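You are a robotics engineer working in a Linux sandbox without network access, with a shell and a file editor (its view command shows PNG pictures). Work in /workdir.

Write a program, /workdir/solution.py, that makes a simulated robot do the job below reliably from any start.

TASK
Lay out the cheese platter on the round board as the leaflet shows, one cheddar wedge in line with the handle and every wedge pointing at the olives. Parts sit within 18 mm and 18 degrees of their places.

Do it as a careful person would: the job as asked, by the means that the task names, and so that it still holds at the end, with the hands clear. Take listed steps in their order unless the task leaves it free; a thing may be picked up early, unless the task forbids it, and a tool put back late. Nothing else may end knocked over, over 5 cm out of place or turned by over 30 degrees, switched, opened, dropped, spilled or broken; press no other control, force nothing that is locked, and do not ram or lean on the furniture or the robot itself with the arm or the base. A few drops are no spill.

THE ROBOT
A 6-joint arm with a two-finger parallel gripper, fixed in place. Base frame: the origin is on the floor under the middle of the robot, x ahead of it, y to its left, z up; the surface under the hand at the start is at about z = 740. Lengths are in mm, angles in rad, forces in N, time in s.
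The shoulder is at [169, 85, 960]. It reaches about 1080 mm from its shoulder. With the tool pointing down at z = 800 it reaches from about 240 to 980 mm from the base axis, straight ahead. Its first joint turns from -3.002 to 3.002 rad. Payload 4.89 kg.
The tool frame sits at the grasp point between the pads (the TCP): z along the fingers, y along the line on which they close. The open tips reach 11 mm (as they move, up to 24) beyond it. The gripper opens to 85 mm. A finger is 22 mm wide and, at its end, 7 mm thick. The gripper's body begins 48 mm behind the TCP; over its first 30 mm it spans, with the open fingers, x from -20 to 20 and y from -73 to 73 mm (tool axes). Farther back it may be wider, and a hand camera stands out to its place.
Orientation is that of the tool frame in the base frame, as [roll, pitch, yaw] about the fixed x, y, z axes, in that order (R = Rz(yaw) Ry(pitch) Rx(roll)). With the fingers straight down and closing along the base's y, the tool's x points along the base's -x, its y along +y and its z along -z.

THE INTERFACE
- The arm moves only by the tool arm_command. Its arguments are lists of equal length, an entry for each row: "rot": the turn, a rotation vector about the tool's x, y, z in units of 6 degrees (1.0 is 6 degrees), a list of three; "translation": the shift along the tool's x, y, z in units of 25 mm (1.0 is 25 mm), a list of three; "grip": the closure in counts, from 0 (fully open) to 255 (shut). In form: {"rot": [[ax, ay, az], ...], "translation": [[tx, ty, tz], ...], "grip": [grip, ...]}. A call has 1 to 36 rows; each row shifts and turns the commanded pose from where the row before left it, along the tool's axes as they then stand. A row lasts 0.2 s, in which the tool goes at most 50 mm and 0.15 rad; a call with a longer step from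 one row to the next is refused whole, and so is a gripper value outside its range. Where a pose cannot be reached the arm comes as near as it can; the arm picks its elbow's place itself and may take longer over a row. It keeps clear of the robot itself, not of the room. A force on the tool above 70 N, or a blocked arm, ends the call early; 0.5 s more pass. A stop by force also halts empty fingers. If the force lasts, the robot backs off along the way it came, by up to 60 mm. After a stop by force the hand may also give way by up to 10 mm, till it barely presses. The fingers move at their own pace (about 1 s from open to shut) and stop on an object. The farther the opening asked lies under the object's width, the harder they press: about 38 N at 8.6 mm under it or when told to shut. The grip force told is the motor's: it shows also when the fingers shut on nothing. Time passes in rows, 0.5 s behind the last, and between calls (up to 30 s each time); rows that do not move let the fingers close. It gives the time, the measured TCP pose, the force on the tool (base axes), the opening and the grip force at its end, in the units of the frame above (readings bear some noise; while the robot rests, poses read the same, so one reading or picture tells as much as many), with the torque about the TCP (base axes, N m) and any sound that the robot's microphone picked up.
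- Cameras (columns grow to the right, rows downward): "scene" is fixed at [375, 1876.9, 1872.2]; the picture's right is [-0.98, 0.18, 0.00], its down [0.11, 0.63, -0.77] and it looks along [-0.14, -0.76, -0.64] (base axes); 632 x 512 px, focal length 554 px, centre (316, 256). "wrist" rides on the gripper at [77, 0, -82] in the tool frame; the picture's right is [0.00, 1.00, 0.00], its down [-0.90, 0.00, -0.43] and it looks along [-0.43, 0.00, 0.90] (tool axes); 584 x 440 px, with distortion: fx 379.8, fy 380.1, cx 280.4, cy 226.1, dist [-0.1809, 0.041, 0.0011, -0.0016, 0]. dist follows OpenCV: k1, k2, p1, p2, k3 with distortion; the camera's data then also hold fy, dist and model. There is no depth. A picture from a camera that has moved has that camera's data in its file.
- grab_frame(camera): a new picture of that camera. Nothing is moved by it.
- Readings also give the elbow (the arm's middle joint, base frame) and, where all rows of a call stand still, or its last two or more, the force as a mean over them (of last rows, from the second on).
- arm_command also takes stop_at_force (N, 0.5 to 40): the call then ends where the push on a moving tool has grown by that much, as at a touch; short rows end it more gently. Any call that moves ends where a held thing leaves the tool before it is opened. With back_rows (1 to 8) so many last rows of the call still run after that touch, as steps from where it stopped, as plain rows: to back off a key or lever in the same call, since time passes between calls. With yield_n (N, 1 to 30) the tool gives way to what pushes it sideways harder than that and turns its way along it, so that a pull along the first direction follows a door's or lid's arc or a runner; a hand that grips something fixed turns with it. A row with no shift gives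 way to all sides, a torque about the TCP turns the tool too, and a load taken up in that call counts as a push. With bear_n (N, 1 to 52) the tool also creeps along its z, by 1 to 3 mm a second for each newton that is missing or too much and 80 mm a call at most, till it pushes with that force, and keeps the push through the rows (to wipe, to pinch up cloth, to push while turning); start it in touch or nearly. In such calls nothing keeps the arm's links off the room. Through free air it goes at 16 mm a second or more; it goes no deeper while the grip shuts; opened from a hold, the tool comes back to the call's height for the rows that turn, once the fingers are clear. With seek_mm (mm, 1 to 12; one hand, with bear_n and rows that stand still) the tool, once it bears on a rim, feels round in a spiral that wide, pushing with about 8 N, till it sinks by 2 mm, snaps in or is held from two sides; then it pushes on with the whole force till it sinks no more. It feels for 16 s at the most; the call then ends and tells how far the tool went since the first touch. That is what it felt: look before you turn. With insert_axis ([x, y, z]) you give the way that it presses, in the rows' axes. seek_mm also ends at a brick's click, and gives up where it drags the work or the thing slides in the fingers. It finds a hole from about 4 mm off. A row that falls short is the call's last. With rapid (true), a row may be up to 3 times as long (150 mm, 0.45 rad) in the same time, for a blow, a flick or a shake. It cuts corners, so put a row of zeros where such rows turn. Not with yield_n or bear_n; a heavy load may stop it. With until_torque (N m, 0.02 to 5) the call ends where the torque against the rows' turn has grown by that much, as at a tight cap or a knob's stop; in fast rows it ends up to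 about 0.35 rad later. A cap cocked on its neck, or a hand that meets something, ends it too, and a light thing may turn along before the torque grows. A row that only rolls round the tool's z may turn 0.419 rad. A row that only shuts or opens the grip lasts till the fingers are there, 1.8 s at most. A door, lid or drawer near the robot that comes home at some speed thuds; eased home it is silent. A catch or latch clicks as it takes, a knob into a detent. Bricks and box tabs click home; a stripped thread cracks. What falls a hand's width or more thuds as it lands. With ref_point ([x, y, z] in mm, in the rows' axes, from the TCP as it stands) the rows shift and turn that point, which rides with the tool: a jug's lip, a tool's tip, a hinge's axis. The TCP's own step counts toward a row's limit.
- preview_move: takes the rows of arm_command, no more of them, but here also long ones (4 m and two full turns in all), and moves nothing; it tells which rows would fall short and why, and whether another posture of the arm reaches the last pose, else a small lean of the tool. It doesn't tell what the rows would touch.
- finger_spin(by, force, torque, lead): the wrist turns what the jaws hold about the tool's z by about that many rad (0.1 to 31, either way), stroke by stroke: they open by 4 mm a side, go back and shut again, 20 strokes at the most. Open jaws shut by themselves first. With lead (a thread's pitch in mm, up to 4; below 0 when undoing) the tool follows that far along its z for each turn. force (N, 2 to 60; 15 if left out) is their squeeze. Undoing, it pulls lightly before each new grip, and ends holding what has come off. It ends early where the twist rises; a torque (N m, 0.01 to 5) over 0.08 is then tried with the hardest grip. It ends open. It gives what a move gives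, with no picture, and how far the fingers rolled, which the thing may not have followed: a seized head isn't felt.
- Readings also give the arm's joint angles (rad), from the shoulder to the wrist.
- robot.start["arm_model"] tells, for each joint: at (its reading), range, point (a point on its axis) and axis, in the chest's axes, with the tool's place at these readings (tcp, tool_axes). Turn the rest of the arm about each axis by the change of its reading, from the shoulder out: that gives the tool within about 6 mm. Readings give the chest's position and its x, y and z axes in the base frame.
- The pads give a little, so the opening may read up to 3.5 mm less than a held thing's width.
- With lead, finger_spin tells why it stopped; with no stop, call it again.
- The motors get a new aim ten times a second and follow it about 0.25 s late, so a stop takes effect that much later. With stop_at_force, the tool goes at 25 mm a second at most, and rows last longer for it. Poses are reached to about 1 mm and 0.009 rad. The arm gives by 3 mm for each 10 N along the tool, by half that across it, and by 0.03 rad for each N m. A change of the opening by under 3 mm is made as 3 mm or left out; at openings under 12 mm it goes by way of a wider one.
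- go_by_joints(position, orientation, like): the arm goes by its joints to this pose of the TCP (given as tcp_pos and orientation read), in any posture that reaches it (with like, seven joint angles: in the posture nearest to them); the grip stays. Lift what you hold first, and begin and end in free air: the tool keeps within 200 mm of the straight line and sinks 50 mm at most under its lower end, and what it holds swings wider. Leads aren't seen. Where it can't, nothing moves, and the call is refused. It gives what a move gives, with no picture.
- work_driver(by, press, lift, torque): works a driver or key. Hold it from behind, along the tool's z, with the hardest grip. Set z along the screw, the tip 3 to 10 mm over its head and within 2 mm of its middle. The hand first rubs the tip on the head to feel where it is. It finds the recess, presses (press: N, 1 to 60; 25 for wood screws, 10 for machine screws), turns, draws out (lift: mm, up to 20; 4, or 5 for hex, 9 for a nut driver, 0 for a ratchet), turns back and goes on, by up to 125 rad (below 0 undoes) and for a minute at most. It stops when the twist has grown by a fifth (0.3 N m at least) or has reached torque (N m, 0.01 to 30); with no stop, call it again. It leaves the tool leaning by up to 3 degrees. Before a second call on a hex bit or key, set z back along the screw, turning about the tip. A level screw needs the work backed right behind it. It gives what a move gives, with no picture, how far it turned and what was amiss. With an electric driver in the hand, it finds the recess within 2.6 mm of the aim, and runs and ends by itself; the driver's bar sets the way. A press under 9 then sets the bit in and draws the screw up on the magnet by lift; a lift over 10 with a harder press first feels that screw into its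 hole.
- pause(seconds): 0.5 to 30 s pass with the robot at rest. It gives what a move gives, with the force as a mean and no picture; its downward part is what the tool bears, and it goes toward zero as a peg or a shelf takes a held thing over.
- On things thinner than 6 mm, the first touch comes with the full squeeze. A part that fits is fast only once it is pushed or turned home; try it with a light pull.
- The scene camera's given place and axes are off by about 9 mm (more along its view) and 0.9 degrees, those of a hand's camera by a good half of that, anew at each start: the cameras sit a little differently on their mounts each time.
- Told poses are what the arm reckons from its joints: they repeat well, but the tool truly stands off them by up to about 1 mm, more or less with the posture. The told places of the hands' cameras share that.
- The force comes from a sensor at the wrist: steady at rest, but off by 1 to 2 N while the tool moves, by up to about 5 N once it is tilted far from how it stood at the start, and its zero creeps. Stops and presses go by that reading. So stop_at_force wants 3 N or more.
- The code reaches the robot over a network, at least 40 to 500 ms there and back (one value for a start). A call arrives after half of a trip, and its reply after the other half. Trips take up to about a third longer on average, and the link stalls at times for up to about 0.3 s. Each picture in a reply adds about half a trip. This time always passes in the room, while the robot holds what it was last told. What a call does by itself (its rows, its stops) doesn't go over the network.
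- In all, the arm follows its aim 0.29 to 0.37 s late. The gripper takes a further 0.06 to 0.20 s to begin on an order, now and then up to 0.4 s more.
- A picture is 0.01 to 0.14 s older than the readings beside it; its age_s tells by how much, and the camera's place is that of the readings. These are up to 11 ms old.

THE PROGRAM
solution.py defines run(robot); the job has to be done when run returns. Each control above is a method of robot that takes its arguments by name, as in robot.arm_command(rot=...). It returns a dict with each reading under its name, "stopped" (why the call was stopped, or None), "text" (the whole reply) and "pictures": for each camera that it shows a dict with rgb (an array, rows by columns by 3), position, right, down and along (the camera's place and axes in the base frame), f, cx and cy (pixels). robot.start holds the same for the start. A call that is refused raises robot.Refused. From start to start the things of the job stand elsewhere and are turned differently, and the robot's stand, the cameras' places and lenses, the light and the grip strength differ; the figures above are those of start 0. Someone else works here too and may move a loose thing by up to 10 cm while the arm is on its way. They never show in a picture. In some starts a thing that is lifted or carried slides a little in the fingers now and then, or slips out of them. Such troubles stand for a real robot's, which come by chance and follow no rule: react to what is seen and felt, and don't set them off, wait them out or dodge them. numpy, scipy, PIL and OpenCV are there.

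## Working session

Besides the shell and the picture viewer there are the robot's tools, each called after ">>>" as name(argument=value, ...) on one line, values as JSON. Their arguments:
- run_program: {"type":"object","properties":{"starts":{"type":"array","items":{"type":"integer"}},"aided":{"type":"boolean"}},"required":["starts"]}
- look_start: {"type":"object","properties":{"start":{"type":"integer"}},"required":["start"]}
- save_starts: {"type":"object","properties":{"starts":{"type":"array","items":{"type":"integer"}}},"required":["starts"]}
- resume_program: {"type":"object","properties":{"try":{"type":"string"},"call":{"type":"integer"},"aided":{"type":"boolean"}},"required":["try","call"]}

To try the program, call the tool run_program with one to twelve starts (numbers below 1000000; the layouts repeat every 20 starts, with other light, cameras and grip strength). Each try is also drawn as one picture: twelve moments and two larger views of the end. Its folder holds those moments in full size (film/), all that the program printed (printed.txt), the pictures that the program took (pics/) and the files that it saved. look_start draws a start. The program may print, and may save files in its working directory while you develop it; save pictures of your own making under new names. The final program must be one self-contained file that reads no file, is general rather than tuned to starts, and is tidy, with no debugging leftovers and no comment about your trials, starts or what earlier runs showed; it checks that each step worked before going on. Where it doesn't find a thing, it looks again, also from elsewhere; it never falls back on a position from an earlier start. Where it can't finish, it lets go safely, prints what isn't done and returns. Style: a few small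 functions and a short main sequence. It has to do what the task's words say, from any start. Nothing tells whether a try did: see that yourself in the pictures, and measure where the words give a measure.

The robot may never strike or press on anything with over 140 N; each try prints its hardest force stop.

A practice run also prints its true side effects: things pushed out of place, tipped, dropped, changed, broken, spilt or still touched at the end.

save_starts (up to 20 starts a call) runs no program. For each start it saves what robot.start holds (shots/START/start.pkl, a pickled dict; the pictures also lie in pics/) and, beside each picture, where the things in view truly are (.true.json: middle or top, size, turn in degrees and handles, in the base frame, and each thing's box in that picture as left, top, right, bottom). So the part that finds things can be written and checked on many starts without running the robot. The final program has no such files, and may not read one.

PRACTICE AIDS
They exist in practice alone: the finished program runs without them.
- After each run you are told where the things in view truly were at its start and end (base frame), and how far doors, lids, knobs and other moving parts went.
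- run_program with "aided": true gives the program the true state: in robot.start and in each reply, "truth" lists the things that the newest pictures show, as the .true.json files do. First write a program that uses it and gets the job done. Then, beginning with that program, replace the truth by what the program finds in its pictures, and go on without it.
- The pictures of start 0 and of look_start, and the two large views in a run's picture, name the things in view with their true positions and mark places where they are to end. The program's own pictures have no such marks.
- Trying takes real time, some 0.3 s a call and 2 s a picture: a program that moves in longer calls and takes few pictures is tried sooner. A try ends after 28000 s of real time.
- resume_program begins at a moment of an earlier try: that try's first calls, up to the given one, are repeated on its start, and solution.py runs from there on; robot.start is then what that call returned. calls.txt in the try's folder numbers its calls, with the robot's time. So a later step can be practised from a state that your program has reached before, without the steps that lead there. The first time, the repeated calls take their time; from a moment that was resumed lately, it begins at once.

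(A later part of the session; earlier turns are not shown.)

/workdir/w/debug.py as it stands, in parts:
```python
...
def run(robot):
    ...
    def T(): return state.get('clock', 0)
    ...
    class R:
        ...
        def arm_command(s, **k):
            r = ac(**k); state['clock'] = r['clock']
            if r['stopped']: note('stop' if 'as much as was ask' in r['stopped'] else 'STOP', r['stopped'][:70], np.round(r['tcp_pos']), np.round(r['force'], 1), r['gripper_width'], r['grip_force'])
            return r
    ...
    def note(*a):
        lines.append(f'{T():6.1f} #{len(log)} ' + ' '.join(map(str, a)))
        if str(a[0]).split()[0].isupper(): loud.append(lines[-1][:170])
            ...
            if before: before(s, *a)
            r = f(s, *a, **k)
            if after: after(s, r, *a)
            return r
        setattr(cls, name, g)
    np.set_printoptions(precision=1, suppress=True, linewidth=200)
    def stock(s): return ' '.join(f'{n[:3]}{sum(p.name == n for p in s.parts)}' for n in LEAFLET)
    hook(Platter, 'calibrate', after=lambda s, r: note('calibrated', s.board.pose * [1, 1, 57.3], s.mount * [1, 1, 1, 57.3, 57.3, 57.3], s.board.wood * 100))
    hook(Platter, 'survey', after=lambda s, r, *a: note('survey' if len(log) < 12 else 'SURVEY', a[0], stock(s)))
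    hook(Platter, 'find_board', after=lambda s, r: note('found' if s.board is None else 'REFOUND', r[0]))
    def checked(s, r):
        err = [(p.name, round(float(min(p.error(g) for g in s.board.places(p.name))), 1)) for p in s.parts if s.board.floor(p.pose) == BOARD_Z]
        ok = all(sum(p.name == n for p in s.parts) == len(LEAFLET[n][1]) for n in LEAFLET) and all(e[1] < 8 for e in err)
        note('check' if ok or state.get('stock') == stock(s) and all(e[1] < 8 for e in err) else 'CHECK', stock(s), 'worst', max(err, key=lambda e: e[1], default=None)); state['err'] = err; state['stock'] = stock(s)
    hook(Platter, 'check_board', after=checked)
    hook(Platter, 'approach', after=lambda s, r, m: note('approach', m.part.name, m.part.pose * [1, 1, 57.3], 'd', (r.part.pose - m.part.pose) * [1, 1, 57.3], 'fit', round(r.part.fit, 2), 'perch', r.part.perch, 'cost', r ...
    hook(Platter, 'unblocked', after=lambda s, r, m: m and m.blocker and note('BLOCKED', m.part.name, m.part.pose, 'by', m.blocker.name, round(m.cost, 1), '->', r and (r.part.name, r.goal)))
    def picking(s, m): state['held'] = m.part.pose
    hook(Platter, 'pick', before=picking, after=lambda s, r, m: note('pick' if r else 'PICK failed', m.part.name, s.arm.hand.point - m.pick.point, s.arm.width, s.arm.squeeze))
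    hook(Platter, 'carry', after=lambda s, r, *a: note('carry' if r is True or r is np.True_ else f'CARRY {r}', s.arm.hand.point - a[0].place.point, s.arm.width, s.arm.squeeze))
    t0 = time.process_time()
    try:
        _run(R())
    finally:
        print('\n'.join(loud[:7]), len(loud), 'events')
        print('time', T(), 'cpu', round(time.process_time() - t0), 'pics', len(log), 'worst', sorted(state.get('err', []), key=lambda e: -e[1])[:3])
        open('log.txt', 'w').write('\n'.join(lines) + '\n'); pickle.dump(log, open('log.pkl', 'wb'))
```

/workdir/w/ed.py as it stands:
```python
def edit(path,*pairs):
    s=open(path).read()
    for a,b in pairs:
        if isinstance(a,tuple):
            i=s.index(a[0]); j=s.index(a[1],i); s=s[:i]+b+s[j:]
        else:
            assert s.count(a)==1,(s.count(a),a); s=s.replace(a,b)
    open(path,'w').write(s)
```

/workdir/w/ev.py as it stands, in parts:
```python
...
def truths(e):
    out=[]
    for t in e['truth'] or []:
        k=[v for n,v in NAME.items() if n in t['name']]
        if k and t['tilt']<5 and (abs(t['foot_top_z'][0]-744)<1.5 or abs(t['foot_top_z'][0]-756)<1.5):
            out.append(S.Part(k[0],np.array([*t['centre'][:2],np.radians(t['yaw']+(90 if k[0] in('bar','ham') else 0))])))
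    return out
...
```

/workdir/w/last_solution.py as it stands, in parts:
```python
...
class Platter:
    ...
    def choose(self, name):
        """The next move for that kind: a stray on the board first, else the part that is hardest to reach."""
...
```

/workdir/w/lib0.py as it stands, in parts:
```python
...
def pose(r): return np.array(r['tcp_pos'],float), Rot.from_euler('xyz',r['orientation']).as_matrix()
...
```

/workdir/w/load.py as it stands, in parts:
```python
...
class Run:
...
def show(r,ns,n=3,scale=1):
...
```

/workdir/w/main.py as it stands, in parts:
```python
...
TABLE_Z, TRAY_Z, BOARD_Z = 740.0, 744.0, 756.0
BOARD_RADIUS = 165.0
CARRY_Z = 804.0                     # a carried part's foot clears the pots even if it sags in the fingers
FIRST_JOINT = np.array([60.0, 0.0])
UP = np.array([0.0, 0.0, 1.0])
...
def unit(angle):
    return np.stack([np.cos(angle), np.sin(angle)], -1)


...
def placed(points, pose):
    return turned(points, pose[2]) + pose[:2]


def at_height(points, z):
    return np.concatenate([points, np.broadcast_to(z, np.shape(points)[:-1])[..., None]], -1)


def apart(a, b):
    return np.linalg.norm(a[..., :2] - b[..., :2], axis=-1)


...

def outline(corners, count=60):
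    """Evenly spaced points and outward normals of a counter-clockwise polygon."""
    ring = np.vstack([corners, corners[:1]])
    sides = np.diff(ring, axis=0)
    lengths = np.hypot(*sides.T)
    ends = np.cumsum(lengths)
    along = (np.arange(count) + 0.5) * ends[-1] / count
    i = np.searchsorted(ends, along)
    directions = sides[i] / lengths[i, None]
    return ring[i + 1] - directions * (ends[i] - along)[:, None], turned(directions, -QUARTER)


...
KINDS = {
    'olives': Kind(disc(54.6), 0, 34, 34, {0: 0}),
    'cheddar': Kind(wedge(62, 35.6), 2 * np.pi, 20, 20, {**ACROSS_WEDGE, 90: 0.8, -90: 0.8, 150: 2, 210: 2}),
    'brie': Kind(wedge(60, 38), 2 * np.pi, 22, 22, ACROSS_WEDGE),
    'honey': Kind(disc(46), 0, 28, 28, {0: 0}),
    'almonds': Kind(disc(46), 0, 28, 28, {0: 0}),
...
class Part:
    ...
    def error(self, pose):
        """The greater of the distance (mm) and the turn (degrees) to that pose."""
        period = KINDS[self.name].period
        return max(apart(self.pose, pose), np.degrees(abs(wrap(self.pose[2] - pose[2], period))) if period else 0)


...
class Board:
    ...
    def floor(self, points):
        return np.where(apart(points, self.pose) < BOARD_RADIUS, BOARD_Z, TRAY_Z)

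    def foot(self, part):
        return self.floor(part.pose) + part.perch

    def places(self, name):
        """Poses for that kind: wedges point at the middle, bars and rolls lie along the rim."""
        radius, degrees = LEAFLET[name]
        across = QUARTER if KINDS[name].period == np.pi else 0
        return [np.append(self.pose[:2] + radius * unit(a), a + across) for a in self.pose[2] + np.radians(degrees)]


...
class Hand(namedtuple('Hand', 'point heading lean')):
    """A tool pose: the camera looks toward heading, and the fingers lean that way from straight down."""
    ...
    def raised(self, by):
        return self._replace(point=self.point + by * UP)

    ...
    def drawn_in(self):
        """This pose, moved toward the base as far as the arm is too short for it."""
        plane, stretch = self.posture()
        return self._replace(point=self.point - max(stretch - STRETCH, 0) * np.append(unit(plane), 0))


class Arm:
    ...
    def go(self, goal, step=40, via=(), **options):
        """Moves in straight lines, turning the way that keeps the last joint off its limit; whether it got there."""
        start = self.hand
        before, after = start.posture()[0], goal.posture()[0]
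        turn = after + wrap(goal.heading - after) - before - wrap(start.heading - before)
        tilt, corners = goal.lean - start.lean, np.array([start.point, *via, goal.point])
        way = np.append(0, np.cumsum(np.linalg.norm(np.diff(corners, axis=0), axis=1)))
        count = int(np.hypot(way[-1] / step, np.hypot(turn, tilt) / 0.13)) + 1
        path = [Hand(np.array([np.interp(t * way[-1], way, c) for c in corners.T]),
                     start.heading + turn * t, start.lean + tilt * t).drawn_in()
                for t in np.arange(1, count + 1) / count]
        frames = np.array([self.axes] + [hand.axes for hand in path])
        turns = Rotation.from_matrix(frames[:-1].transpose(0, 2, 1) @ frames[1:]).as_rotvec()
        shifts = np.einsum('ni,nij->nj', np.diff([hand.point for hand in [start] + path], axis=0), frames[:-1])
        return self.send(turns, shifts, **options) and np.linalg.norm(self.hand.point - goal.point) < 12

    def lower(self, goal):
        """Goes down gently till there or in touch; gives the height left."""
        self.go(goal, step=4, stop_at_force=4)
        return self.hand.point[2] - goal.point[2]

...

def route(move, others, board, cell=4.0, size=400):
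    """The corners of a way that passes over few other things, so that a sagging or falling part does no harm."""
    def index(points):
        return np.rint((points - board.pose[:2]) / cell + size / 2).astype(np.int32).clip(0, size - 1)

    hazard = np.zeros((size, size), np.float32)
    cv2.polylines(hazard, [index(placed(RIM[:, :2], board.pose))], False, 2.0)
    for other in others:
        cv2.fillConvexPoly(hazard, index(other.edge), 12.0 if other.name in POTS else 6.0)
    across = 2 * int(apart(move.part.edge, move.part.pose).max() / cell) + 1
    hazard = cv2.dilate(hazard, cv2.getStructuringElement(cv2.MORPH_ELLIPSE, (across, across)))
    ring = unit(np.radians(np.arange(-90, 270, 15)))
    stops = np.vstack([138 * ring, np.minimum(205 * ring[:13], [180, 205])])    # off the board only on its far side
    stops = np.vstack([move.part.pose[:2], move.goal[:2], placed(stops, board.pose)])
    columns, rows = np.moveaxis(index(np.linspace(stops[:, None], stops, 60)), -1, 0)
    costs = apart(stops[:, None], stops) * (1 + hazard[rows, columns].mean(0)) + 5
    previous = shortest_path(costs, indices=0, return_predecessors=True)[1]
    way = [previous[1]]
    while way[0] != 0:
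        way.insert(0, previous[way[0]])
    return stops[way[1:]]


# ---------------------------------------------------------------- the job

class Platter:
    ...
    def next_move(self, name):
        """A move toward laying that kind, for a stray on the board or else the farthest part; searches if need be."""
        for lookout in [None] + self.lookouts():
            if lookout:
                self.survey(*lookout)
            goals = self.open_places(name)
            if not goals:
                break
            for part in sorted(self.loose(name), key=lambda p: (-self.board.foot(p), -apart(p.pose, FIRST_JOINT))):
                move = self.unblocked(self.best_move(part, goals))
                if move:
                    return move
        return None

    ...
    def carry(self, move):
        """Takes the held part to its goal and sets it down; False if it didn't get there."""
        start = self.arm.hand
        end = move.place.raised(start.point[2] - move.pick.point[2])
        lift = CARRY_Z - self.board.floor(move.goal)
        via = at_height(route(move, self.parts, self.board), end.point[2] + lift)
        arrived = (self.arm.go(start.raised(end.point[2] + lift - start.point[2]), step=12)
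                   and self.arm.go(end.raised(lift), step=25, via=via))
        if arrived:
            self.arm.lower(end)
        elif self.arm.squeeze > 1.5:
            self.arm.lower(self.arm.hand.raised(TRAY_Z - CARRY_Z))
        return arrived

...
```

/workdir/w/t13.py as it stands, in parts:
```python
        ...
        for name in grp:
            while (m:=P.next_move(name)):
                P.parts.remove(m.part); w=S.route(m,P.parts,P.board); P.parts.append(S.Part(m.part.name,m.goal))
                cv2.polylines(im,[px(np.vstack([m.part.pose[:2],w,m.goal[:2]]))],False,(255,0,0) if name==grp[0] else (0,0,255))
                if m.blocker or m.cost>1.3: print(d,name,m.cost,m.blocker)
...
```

View /workdir/w/a.png

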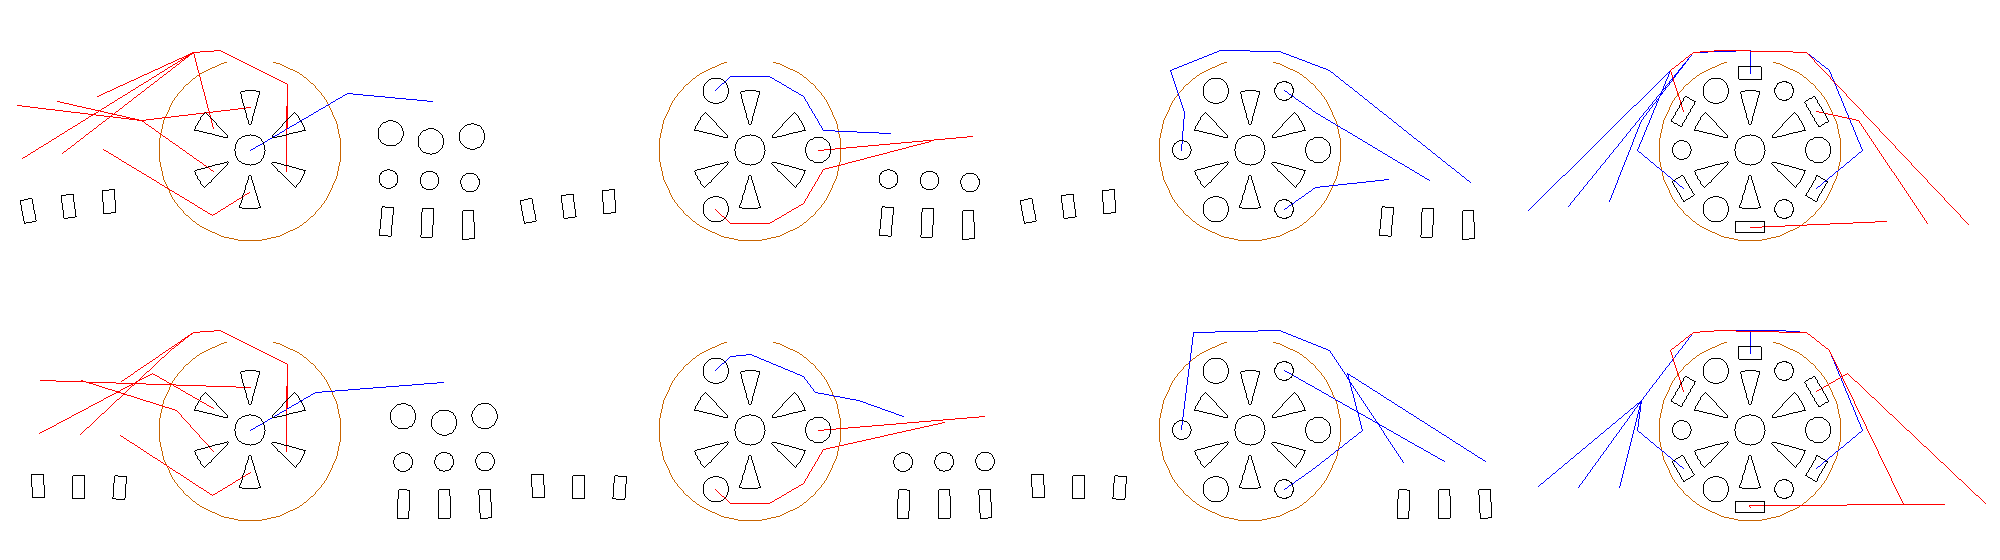

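```bash
cd /workdir; cat w/main.py w/debug.py > solution.py; cat > w/score.py <<'E'
"""true final errors of aided runs, from the last logged truth"""
from ev import *
for d in sys.argv[1:]:
    r=Run(d); T=r.log[-1]['truth']; t=T[0]; h=np.radians(t['yaw']+90); b=S.Board(np.append(np.array(t['centre'][:2])-28.5*S.unit(h),h),None)
    E=sorted([(round(float(min(q.error(g) for g in b.places(q.name))),1),q.name) for q in truths(r.log[-1])])[::-1]
    print(d,len(E),E[:3],[(t['name'],t['tilt']) for t in T if t['tilt']>=5])
E
```

```text
(no output)
```

>>> run_program(starts=[24,31,34,29], aided=true)

```text
start 24: the program ran to its end; ended at 676 s after 311 calls; force stops 0; side effects: none; picture: runs/019_start24/film.png
truly, at the start (base frame, mm): round board middle [629.0, -205.0, 748.0], turned -135.0 degrees; small olive bowl middle [460.0, -481.0, 761.0], turned -133.0 degrees; thick cheddar wedge middle [948.0, 51.0, 754.0], turned -41.0 degrees; thick brie wedge middle [874.0, 116.0, 755.0], turned -38.0 degrees; cranberry cheese bar middle [803.0, 178.0, 753.0], turned -126.0 degrees; ham roll middle [353.0, -277.0, 753.0], turned -136.0 degrees; honey pot middle [467.0, -385.0, 758.0], turned -133.0 degrees; salami rose middle [407.0, -328.0, 756.0], turned -133.0 degrees; thick cheddar wedge middle [899.0, -5.0, 754.0], turned -37.0 degrees; thick brie wedge middle [826.0, 60.0, 755.0], turned -41.0 degrees; cranberry cheese bar middle [754.0, 122.0, 753.0], turned -130.0 degrees; ham roll middle [302.0, -331.0, 753.0], turned -133.0 degrees; almond pot middle [407.0, -430.0, 758.0], turned -133.0 degrees; salami rose middle [356.0, -382.0, 756.0], turned -83.0 degrees; thick cheddar wedge middle [851.0, -60.0, 754.0], turned -33.0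 degrees; thick brie wedge middle [777.0, 4.0, 755.0], turned -44.0 degrees
truly, at the end (base frame, mm): round board middle [629.0, -205.0, 748.0], turned -135.0 degrees; small olive bowl middle [610.0, -184.0, 773.0], turned -104.0 degrees; thick cheddar wedge middle [537.0, -203.0, 766.0], turned -166.0 degrees; thick brie wedge middle [684.0, -164.0, 767.0], turned 16.0 degrees; cranberry cheese bar middle [644.0, -49.0, 765.0], turned -104.0 degrees; ham roll middle [746.0, -148.0, 765.0], turned 16.0 degrees; honey pot middle [728.0, -216.0, 770.0], turned -149.0 degrees; salami rose middle [696.0, -95.0, 768.0], turned -105.0 degrees; thick cheddar wedge middle [664.0, -239.0, 766.0], turned -45.0 degrees; thick brie wedge middle [591.0, -259.0, 767.0], turned -104.0 degrees; cranberry cheese bar middle [475.0, -220.0, 765.0], turned -165.0 degrees; ham roll middle [574.0, -320.0, 765.0], turned -105.0 degrees; almond pot middle [578.0, -65.0, 770.0], turned -42.0 degrees; salami rose middle [640.0, -304.0, 768.0], turned -9.0 degrees; thick cheddar wedge middle [630.0, -111.0, 766.0], turned 75.0 degrees; thick brie wedge middle [555.0, -130.0, 767.0], turned 136.0 degrees
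The platter is laid out.
  79.1 #16 TRUTH moved thick cheddar wedge [948.0, 51.0, 754.0] [919.0, 43.0, 754.0] -41.0 0
  79.1 #16 LOST at hover cheddar [947.6  52.5   5.6]
  82.7 #17 CHECK oli1 che2 bri3 hon1 alm1 cra1 ros3 bar3 ham3 worst ('olives', 1.8)
 146.4 #24 SURVEY [842.5  50.5] oli1 che3 bri3 hon1 alm1 cra1 ros3 bar3 ham3
 540.8 #62 STOP stopped in row 13: the held thing left the tool; the commanded pose is [ 798. -162.  831.] [1.3 1.5 0.7] 18.1 0.1
 540.8 #62 CARRY False [ 89.6 120.2  48. ] 18.1 0.1
 590.3 #68 STOP stopped in row 4: the held thing left the tool; the commanded pose is  [ 255. -383.  768.] [1.4 1.2 0.3] 49.1 1.6 7 events
time 676.0 cpu 92 pics 75 worst [('bar', 3.3), ('cheddar', 2.3), ('ham', 1.7)]

start 31: the program ran to its end; ended at 687 s after 289 calls; force stops 0; side effects: none; picture: runs/019_start31/film.png
truly, at the start (base frame, mm): round board middle [629.0, -275.0, 748.0], turned -135.0 degrees; small olive bowl middle [459.0, -575.0, 761.0], turned -131.0 degrees; thick cheddar wedge middle [959.0, -14.0, 754.0], turned -38.0 degrees; thick brie wedge middle [882.0, 46.0, 755.0], turned -35.0 degrees; cranberry cheese bar middle [808.0, 105.0, 753.0], turned -123.0 degrees; ham roll middle [342.0, -377.0, 753.0], turned -134.0 degrees; honey pot middle [461.0, -479.0, 758.0], turned -131.0 degrees; salami rose middle [398.0, -425.0, 756.0], turned -131.0 degrees; thick cheddar wedge middle [914.0, -73.0, 754.0], turned -34.0 degrees; thick brie wedge middle [837.0, -12.0, 755.0], turned -38.0 degrees; cranberry cheese bar middle [762.0, 47.0, 753.0], turned -127.0 degrees; ham roll middle [294.0, -433.0, 753.0], turned -131.0 degrees; almond pot middle [404.0, -528.0, 758.0], turned -131.0 degrees; salami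 rose middle [350.0, -481.0, 756.0], turned -81.0 degrees; thick cheddar wedge middle [868.0, -131.0, 754.0], turned -30.0 degrees; thick brie wedge middle [791.0, -70.0, 755.0], turned -41.0 degrees
truly, at the end (base frame, mm): round board middle [629.0, -275.0, 748.0], turned -135.0 degrees; small olive bowl middle [608.0, -256.0, 773.0], turned -116.0 degrees; thick cheddar wedge middle [663.0, -311.0, 766.0], turned -45.0 degrees; thick brie wedge middle [681.0, -236.0, 767.0], turned 15.0 degrees; cranberry cheese bar middle [643.0, -121.0, 765.0], turned -105.0 degrees; ham roll middle [741.0, -220.0, 765.0], turned 15.0 degrees; honey pot middle [725.0, -288.0, 770.0], turned -55.0 degrees; salami rose middle [693.0, -167.0, 768.0], turned -116.0 degrees; thick cheddar wedge middle [627.0, -180.0, 766.0], turned 75.0 degrees; thick brie wedge middle [587.0, -330.0, 767.0], turned -106.0 degrees; cranberry cheese bar middle [472.0, -294.0, 765.0], turned -165.0 degrees; ham roll middle [507.0, -157.0, 765.0], turned -45.0 degrees; almond pot middle [574.0, -137.0, 770.0], turned -41.0 degrees; salami rose middle [488.0, -224.0, 768.0], turned -111.0 degrees; thick cheddar wedge middle [533.0, -276.0, 766.0], turned -166.0 degrees; thick brie wedge middle [553.0, -201.0, 767.0], turned 135.0 degrees
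The platter is laid out.
 680.3 #67 STOP stopped in row 12: the held thing left the tool; the commanded pose is [ 741. -220.  781.] [-0.4  0.6  0.5] 47.1 1.8 1 events
time 686.7 cpu 82 pics 68 worst [('ham', 3.9), ('ham', 3.9), ('honey', 3.4)]

start 34: the program ran to its end; ended at 690 s after 292 calls; force stops 0; side effects: none; picture: runs/019_start34/film.png
truly, at the start (base frame, mm): round board middle [489.0, 350.0, 748.0], turned -90.0 degrees; small olive bowl middle [561.0, 8.0, 761.0], turned -95.0 degrees; thick cheddar wedge middle [549.0, 748.0, 754.0], turned 2.0 degrees; thick brie wedge middle [451.0, 745.0, 755.0], turned 5.0 degrees; cranberry cheese bar middle [356.0, 743.0, 753.0], turned -83.0 degrees; ham roll middle [350.0, 100.0, 753.0], turned -98.0 degrees; honey pot middle [506.0, 87.0, 758.0], turned -95.0 degrees; salami rose middle [424.0, 94.0, 756.0], turned -95.0 degrees; thick cheddar wedge middle [550.0, 674.0, 754.0], turned 6.0 degrees; thick brie wedge middle [453.0, 672.0, 755.0], turned 2.0 degrees; cranberry cheese bar middle [358.0, 669.0, 753.0], turned -87.0 degrees; ham roll middle [344.0, 27.0, 753.0], turned -95.0 degrees; almond pot middle [488.0, 14.0, 758.0], turned -95.0 degrees; salami rose middle [417.0, 20.0, 756.0], turned -45.0 degrees; thick cheddar wedge middle [552.0, 600.0, 754.0], turned 10.0 degrees; thick brie wedge middle [454.0, 598.0, 755.0], turned -1.0 degrees
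truly, at the end (base frame, mm): round board middle [490.0, 350.0, 748.0], turned -90.0 degrees; small olive bowl middle [462.0, 351.0, 773.0], turned -49.0 degrees; thick cheddar wedge middle [538.0, 352.0, 766.0], turned 1.0 degrees; thick brie wedge middle [501.0, 417.0, 767.0], turned 60.0 degrees; cranberry cheese bar middle [391.0, 472.0, 765.0], turned -60.0 degrees; ham roll middle [322.0, 350.0, 765.0], turned -180.0 degrees; honey pot middle [569.0, 415.0, 770.0], turned 176.0 degrees; salami rose middle [569.0, 288.0, 768.0], turned -51.0 degrees; thick cheddar wedge middle [425.0, 417.0, 766.0], turned 120.0 degrees; thick brie wedge middle [382.0, 352.0, 767.0], turned -180.0 degrees; cranberry cheese bar middle [391.0, 230.0, 765.0], turned -120.0 degrees; ham roll middle [534.0, 227.0, 765.0], turned -60.0 degrees; almond pot middle [353.0, 412.0, 770.0], turned -5.0 degrees; salami rose middle [355.0, 288.0, 768.0], turned 0.0 degrees; thick cheddar wedge middle [425.0, 285.0, 766.0], turned -120.0 degrees; thick brie wedge middle [501.0, 286.0, 767.0], turned -60.0 degrees
The platter is laid out.
  53.4 #12 SURVEY [463.1  21.1] oli1 che3 bri3 hon1 alm1 cra1 ros3 bar3 ham3
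 642.5 #65 STOP stopped in row 12: the held thing left the tool; the commanded pose is [533. 229. 780.] [-0.4 -0.5  1.6] 48.6 1.3 2 events
time 689.7 cpu 82 pics 69 worst [('cheddar', 4.6), ('brie', 3.4), ('brie', 2.9)]

start 29: the program ran to its end; ended at 1923 s after 613 calls; force stops 0; side effects: none; picture: runs/019_start29/film.png
truly, at the start (base frame, mm): round board middle [629.0, -134.0, 748.0], turned -135.0 degrees; small olive bowl middle [444.0, -400.0, 761.0], turned -130.0 degrees; thick cheddar wedge middle [956.0, 126.0, 754.0], turned -35.0 degrees; thick brie wedge middle [876.0, 183.0, 755.0], turned -32.0 degrees; cranberry cheese bar middle [798.0, 238.0, 753.0], turned -120.0 degrees; ham roll middle [326.0, -202.0, 753.0], turned -133.0 degrees; honey pot middle [445.0, -304.0, 758.0], turned -130.0 degrees; salami rose middle [382.0, -250.0, 756.0], turned -130.0 degrees; thick cheddar wedge middle [913.0, 66.0, 754.0], turned -31.0 degrees; thick brie wedge middle [833.0, 123.0, 755.0], turned -35.0 degrees; cranberry cheese bar middle [755.0, 178.0, 753.0], turned -124.0 degrees; ham roll middle [278.0, -259.0, 753.0], turned -130.0 degrees; almond pot middle [388.0, -353.0, 758.0], turned -130.0 degrees; salami rose middle [334.0, -307.0, 756.0], turned -80.0 degrees; thick cheddar wedge middle [870.0, 6.0, 754.0], turned -27.0 degrees; thick brie wedge middle [790.0, 63.0, 755.0], turned -38.0 degrees
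truly, at the end (base frame, mm): round board middle [629.0, -134.0, 748.0], turned -135.0 degrees; small olive bowl middle [609.0, -114.0, 773.0], turned -100.0 degrees; thick cheddar wedge middle [940.0, 126.0, 754.0], turned 2.0 degrees; thick brie wedge middle [684.0, -92.0, 767.0], turned 15.0 degrees; cranberry cheese bar middle [473.0, -150.0, 765.0], turned -165.0 degrees; ham roll middle [745.0, -75.0, 765.0], turned 15.0 degrees; honey pot middle [730.0, -144.0, 770.0], turned -55.0 degrees; salami rose middle [696.0, -25.0, 768.0], turned -116.0 degrees; thick cheddar wedge middle [663.0, -167.0, 766.0], turned -46.0 degrees; thick brie wedge middle [587.0, -192.0, 767.0], turned -105.0 degrees; cranberry cheese bar middle [709.0, -212.0, 765.0], turned -45.0 degrees; ham roll middle [510.0, -14.0, 765.0], turned -45.0 degrees; almond pot middle [577.0, 7.0, 770.0], turned -41.0 degrees; salami rose middle [641.0, -233.0, 768.0], turned -19.0 degrees; thick cheddar wedge middle [630.0, -37.0, 766.0], turned 76.0 degrees; thick brie wedge middle [554.0, -58.0, 767.0], turned 136.0 degrees
Not in place: cheddar, cranberries
  98.4 #16 STOP stopped in row 5: the held thing left the tool; the commanded pose is  [875.  49. 831.] [ 0.   0.7 -0.3] 22.4 0.1
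  98.4 #16 CARRY False [212.7 215.7  48. ] 22.4 0.1
 104.9 #17 CHECK oli1 che2 bri3 hon1 alm1 cra1 ros3 bar3 ham3 worst ('olives', 0.1)
 173.3 #24 SURVEY [841.3 120.8] oli1 che2 bri3 hon1 alm1 cra1 ros3 bar3 ham3
 182.5 #25 SURVEY [ 374.8 -346.1] oli1 che2 bri3 hon1 alm1 cra1 ros3 bar3 ham3
 190.9 #26 SURVEY [841.3 120.8] oli1 che2 bri3 hon1 alm1 cra1 ros3 bar3 ham3
 200.2 #27 SURVEY [ 374.8 -346.1] oli1 che2 bri3 hon1 alm1 cra1 ros3 bar3 ham3 153 events
time 1922.1 cpu 552 pics 230 worst [('brie', 4.5), ('cheddar', 3.5), ('honey', 2.9)]
```

```bash
cd /workdir; sed -n 8,14p runs/019_start29/log.txt | cut -c1-170; grep -nE "cranb" runs/019_start29/log.txt | cut -c1-170 | head -12; grep -E "^ *[0-9.]+ #[0-9]+ (LOST|PICK|CARRY|TRUTH|BLOCKED)" runs/019_start29/log.txt | cut -c1-150 | head -20; python3 - <<'E'
import sys; sys.path.insert(0,'w')
from load import *
r=Run('29'); 
for i in (16,17,24): print([t for t in r.log[i-1]['truth'] if 'cheddar' in t['name']][0])
show(r,[16,24,26,len(r.log)-14,len(r.log)-13,len(r.log)-9],3)
E
```

```text
  79.1 #14 check oli1 che3 bri3 hon1 alm1 cra1 ros3 bar3 ham3 worst ('olives', 0.5)
  87.7 #16 approach cheddar [953.6 127.3 324.8] d [0.  0.8 0. ] fit 0.68 perch 0.0 cost 0.07 w 25.9 lean 0 794
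  94.5 #16 pick cheddar [ 0.4 -0.1  0.6] 25.2 7.3
  98.4 #16 STOP stopped in row 5: the held thing left the tool; the commanded pose is  [875.  49. 831.] [ 0.   0.7 -0.3] 22.4 0.1
  98.4 #16 CARRY False [212.7 215.7  48. ] 22.4 0.1
 104.9 #17 CHECK oli1 che2 bri3 hon1 alm1 cra1 ros3 bar3 ham3 worst ('olives', 0.1)
 113.2 #19 approach cheddar [911.1  66.5 329.3] d [-0.8 -0.8  0. ] fit 0.7 perch 0.0 cost 0.06 w 25.9 lean 0 744
164:1232.2 #160 approach cranberries [ 348.7 -414.6    0. ] d [ 0.8 -0.8  0. ] fit 0.59 perch 0.0 cost 0.01 w 46.0 lean 0 391
165:1238.9 #160 pick cranberries [ 0.3 -0.3  0.9] 44.8 5.8
  98.4 #16 CARRY False [212.7 215.7  48. ] 22.4 0.1
 222.0 #30 LOST at hover cheddar [936.5 128.    0. ]
 283.2 #38 LOST at hover cheddar [937.  127.8   0. ]
 342.3 #46 LOST at hover cheddar [937.2 127.6   0. ]
 401.0 #54 LOST at hover cheddar [936.8 127.8   0. ]
 462.8 #62 LOST at hover cheddar [937.1 127.9   0. ]
 523.1 #70 LOST at hover cheddar [937.2 128.4   0. ]
 581.8 #78 LOST at hover cheddar [937.1 128.2   0. ]
 641.9 #86 LOST at hover cheddar [936.7 128.1   0. ]
 698.7 #94 LOST at hover cheddar [936.6 128.5   0. ]
 758.1 #102 LOST at hover cheddar [937.  127.9   0. ]
 814.0 #110 LOST at hover cheddar [937.2 128.2   0. ]
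 870.2 #118 LOST at hover cheddar [936.6 128.2   0. ]
 928.8 #126 LOST at hover cheddar [937.2 128.2   0. ]
 988.4 #134 LOST at hover cheddar [937.  127.9   0. ]
1047.6 #142 LOST at hover cheddar [936.7 127.8   0. ]
1241.2 #160 CARRY False [-170.4 -214.7   49.3] 42.0 0.1
{'name': 'thick cheddar wedge', 'centre': [956.0, 126.0, 754.0], 'size': [62.0, 36.0, 20.0], 'yaw': -35.0, 'tilt': 0, 'foot_top_z': [744.0, 764.0]}
{'name': 'thick cheddar wedge', 'centre': [940.0, 126.0, 754.0], 'size': [62.0, 36.0, 20.0], 'yaw': 2.0, 'tilt': 90, 'foot_top_z': [729.0, 779.0]}
{'name': 'thick cheddar wedge', 'centre': [940.0, 126.0, 754.0], 'size': [62.0, 36.0, 20.0], 'yaw': 2.0, 'tilt': 90, 'foot_top_z': [729.0, 779.0]}
```

View /workdir/w/a.png

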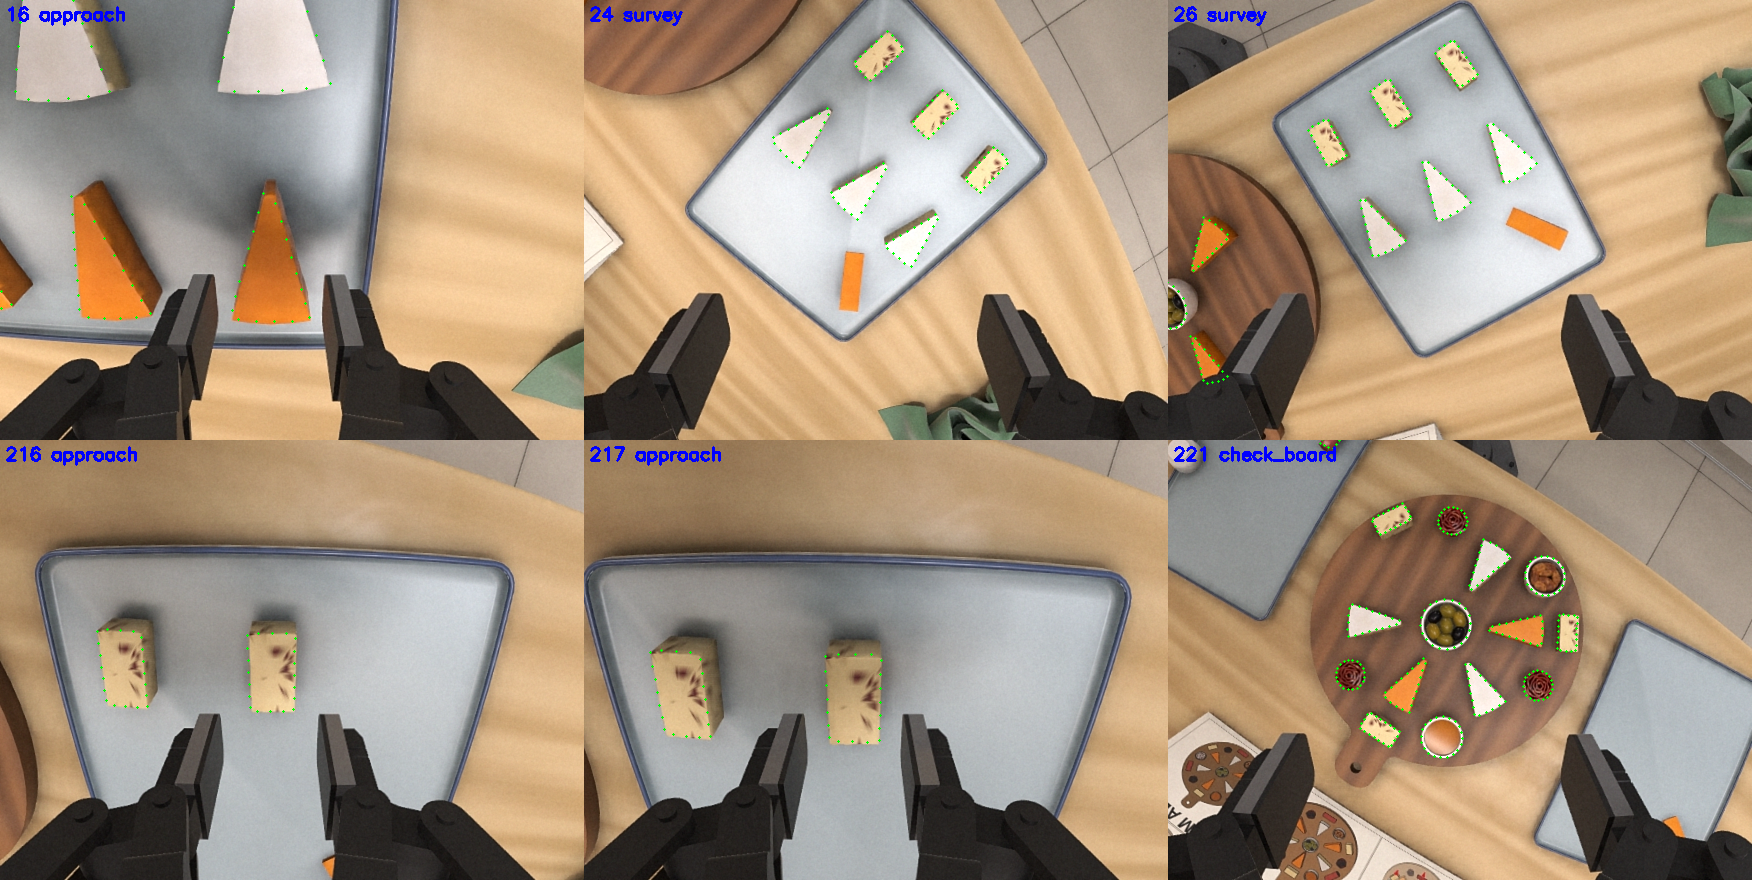

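```bash
cd /workdir; python3 - <<'E'
import sys; sys.path.insert(0,'w')
from ed import edit
edit('w/main.py',
("CARRY_Z = 804.0                     # a carried part's foot clears the pots even if it sags in the fingers","HEADROOM = 22.0                     # under a carried part: enough if it sags in the fingers, little if it falls"),
("def outline(corners",'''def distances(corners):
    """How far along a line of corners each one lies."""
    return np.append(0, np.cumsum(np.linalg.norm(np.diff(corners, axis=0), axis=1)))


def spaced(corners, count):
    """Evenly spaced points from the first corner of a line to its last."""
    way = distances(corners)
    return np.transpose([np.interp(np.linspace(0, way[-1], count), way, values) for values in corners.T])


def outline(corners'''),
(("        way = np.append(0, np.cumsum(np.linalg.norm(np.diff(corners, axis=0), axis=1)))\n        count","        frames = np.array"),
'''        count = int(np.hypot(distances(corners)[-1] / step, np.hypot(turn, tilt) / 0.13)) + 2
        path = [Hand(point, start.heading + turn * t, start.lean + tilt * t).drawn_in()
                for point, t in zip(spaced(corners, count), np.linspace(0, 1, count))][1:]
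'''),
(("def route(","# ---------------------------------------------------------------- the job"),'''def skyline(part, others, board, cell=3.0, size=500):
    """A function that gives the least height at which the part's foot, and the fingers, pass over points."""
    def index(points):
        return np.rint((points - board.pose[:2]) / cell + size / 2).astype(np.int32).clip(0, size - 1)

    def widened(by):
        across = 2 * round((apart(part.edge, part.pose).max() + by) / cell) + 1
        return cv2.dilate(tops, cv2.getStructuringElement(cv2.MORPH_ELLIPSE, (across, across)))

    tops = np.full((size, size), BOARD_Z, np.float32)
    for other in others:
        cv2.fillConvexPoly(tops, index(other.edge), float(board.foot(other) + KINDS[other.name].height))
    least = np.maximum(widened(2) + HEADROOM, widened(12) + 3).T
    return lambda points: least[tuple(np.moveaxis(index(points), -1, 0))]


def route(move, others, board):
    """A low way for the held part's foot: round the other things where it can, else over them."""
    height = skyline(move.part, others, board)
    ring = unit(np.radians(np.arange(-90, 270, 15)))
    far_side = np.minimum(205 * ring[:13], [185, 205])          # on the near side the table ends
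    stops = np.vstack([move.part.pose[:2], move.goal[:2], placed(np.vstack([140 * ring, far_side]), board.pose)])
    lines = np.linspace(stops[:, None], stops, 80)
    risk = 0.3 * (height(lines) - BOARD_Z - HEADROOM) + 2 * (abs(apart(lines, board.pose) - BOARD_RADIUS) < 18)
    costs = apart(stops[:, None], stops) * (1 + risk.mean(0)) + 5
    previous, order = shortest_path(costs, indices=0, return_predecessors=True)[1], [1]
    while order[0] != 0:
        order.insert(0, previous[order[0]])
    points = spaced(stops[order], 150)
    way = distances(points)
    return at_height(points, (height(points) - (abs(way[:, None] - way) - 15).clip(0)).max(1))


'''),
(("        lift = CARRY_Z - self","        return arrived"),'''        via = route(move, self.parts, self.board) + (end.point[2] - self.board.floor(move.goal)) * UP
        arrived = (self.arm.go(start.raised(via[0, 2] - start.point[2]), step=12)
                   and self.arm.go(end.raised(via[-1, 2] - end.point[2]), step=25, via=via[3:-3]))
        if arrived:
            self.arm.lower(end)
        elif self.arm.squeeze > 1.5:
            self.arm.lower(self.arm.hand.raised(end.point[2] - self.arm.hand.point[2] - 16))
'''),
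)
edit('w/t13.py',("                cv2.polylines(im,[px(np.vstack([m.part.pose[:2],w,m.goal[:2]]))],False,(255,0,0) if name==grp[0] else (0,0,255))",
"                for q in w: cv2.circle(im,tuple(px(q).tolist()),1,(255,0,0) if q[2]<783 else (0,200,0) if q[2]<792 else (0,0,255),-1)"))
E
python3 w/t13.py 32 26
```

```text
32 [] 1.4834744930267334
26 [] 1.429443120956421
```

View /workdir/w/a.png

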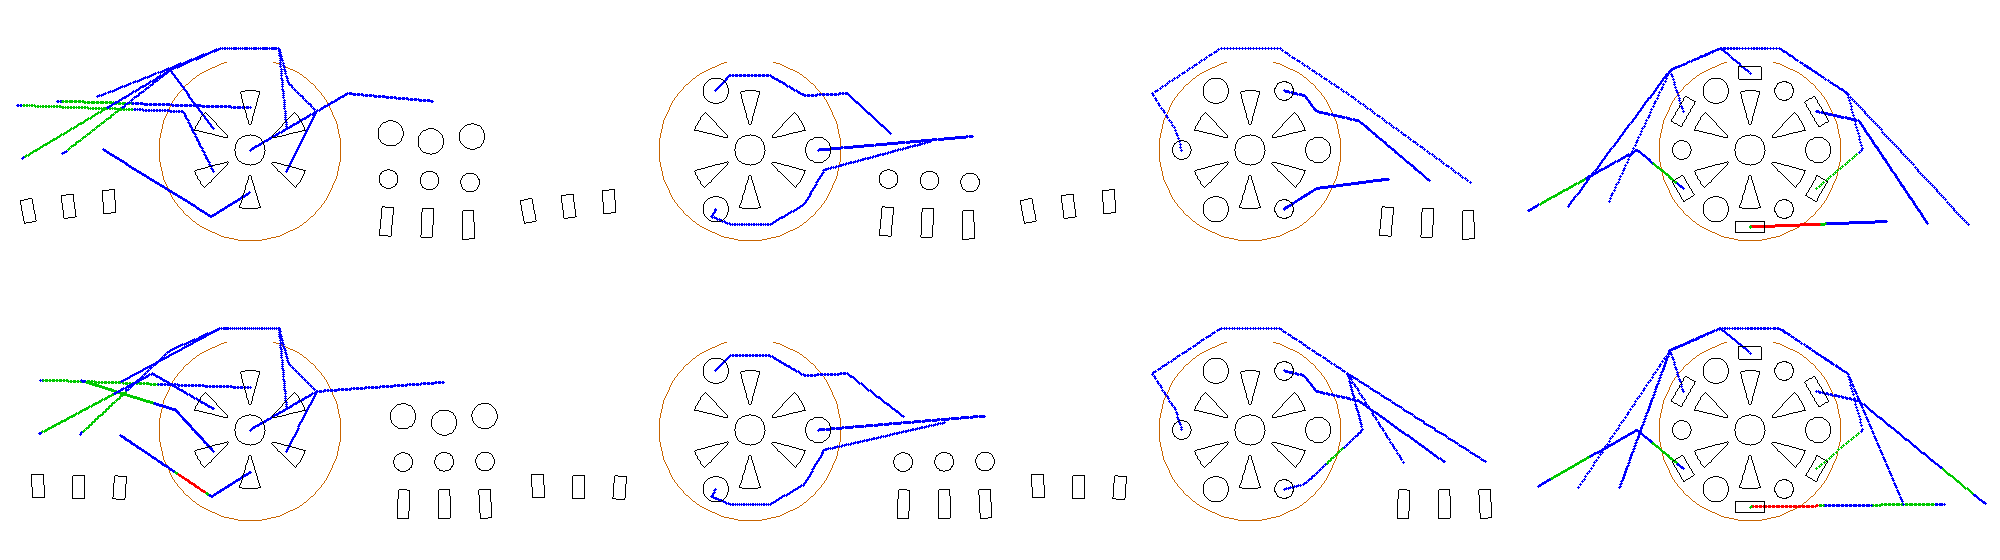

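```bash
cd /workdir; export OMP_NUM_THREADS=1; cat w/t9.py | head -40
```

```text
from load import *
from ev import truths
for i in range(20):
    f=glob.glob(f'shots/{i}/**/*scene*.true.json',recursive=True)[0]; t=json.load(open(f)); t=t if isinstance(t,list) else t.get('things',t)
    h=np.radians(t[0]['yaw']+90); b=S.Board(np.r_[np.array(t[0]['centre'][:2])-28.5*S.unit(h),h],None)
    P=S.Platter.__new__(S.Platter); P.board=b; P.parts=truths(dict(truth=t)); out=[]
    for name in S.LEAFLET:
        while (m:=P.choose(name)):
            if m.cost>.75: out.append(f"{name[:3]} c{m.cost:.1f} l{np.degrees(m.pick.lean):.0f} o{np.degrees(S.wrap(m.pick.heading-m.part.pose[2])):.0f} w{m.width:.1f}")
            m.part.pose=m.goal
    print(i,len(P.parts),[p.name for n in S.LEAFLET for p in P.loose(n)],out)
```

```bash
cd /workdir; export OMP_NUM_THREADS=1; python3 - <<'E'
import sys; sys.path.insert(0,'w')
from ed import edit
edit('w/t9.py',("out=[]\n","out=[]; P.misses=[]; P.tray_spots=[]; P.lookouts=lambda:[]\n"),("P.choose(name)","P.next_move(name)"))
E
python3 w/t9.py | awk 'length>12' | cut -c1-150; python3 - <<'E'
import sys; sys.path.insert(0,'w')
from ed import edit
edit('w/main.py',("key=lambda p: (-self.board.foot(p), -apart(p.pose, FIRST_JOINT))):","key=lambda part: apart(part.pose, self.board.pose)):"),
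("A move toward laying that kind, for a stray on the board or else the farthest part; searches if need be.","A move toward laying that kind, for the loose part nearest the board's middle; searches if need be."))
E
echo; python3 w/t9.py | awk 'length>12'| cut -c1-150; python3 w/t13.py 32 26
```

```text
1 15 [] ['che c1.1 l-14 o-165 w27.2']
2 15 [] ['che c1.2 l-25 o-180 w25.9']
3 15 [] ['che c1.8 l-35 o-165 w27.2', 'che c1.0 l-20 o-180 w25.9', 'bri c0.9 l-20 o-180 w27.9']
10 15 [] ['che c1.0 l-20 o-180 w25.9']
12 15 [] ['che c1.3 l-20 o-165 w27.2']
18 15 [] ['che c1.0 l-20 o-180 w25.9']

1 15 [] ['che c1.1 l-14 o-165 w27.2']
2 15 [] ['che c1.1 l-25 o-180 w25.9']
3 15 [] ['che c1.0 l-20 o-180 w25.9', 'che c1.8 l-35 o-165 w27.2', 'bri c0.9 l-20 o-180 w27.9']
10 15 [] ['che c1.0 l-20 o-180 w25.9']
12 15 [] ['che c1.3 l-20 o-165 w27.2']
18 15 [] ['che c0.9 l-20 o-180 w25.9']
32 [] 1.4096596240997314
26 [] 1.3823878765106201
```

View /workdir/w/a.png

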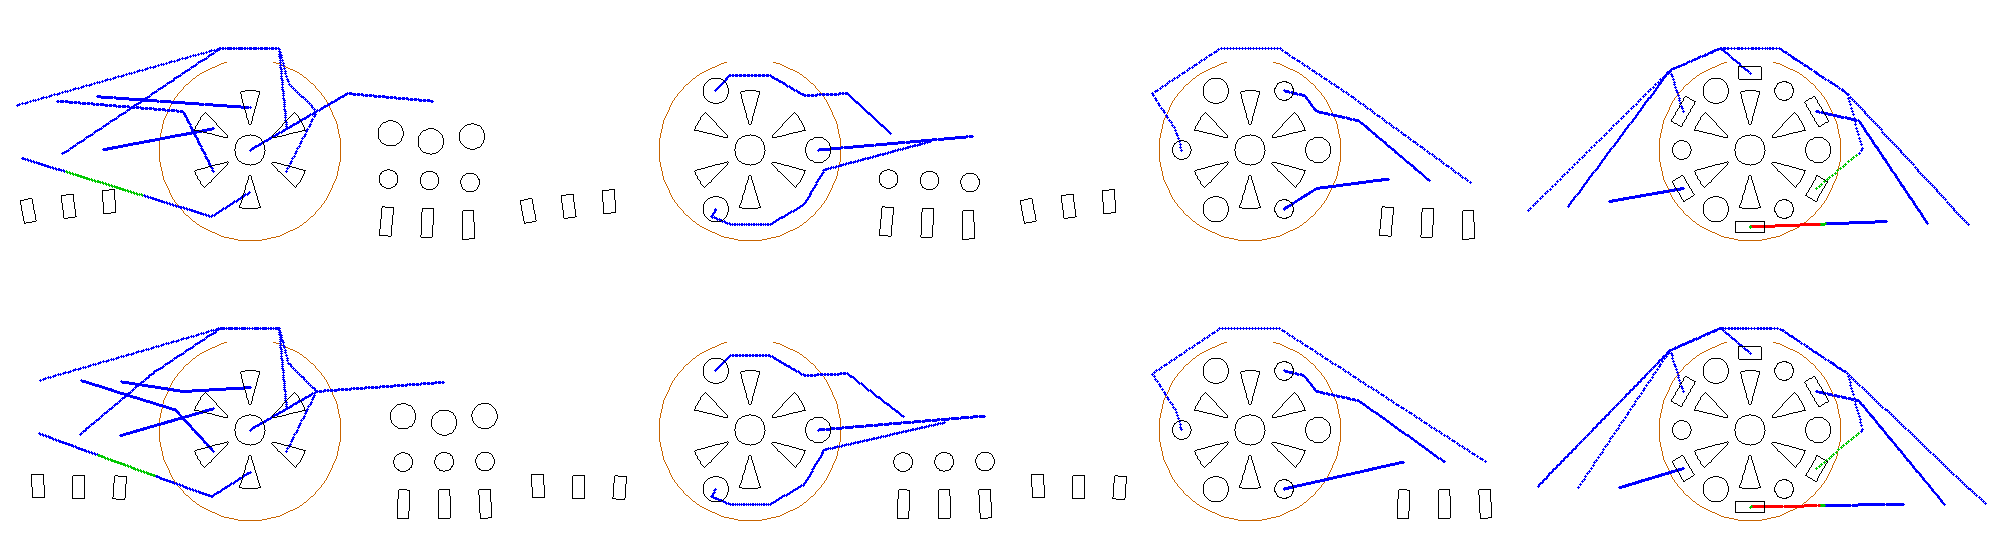

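```bash
cd /workdir; python3 - <<'E'
import sys; sys.path.insert(0,'w')
from ed import edit
edit('w/debug.py',("note('survey' if len(log) < 12 else 'SURVEY',","note('survey',"),("loud[:7]","loud[:6]"),("note('stop' if 'as much as was ask' in r['stopped'] else 'STOP', r['stopped'][:70],","note('stop' if 'as much as was ask' in r['stopped'] or 'left the tool' in r['stopped'] else 'STOP', r['stopped'][:50],"))
E
cat w/main.py w/debug.py > solution.py
```

```text
(no output)
```

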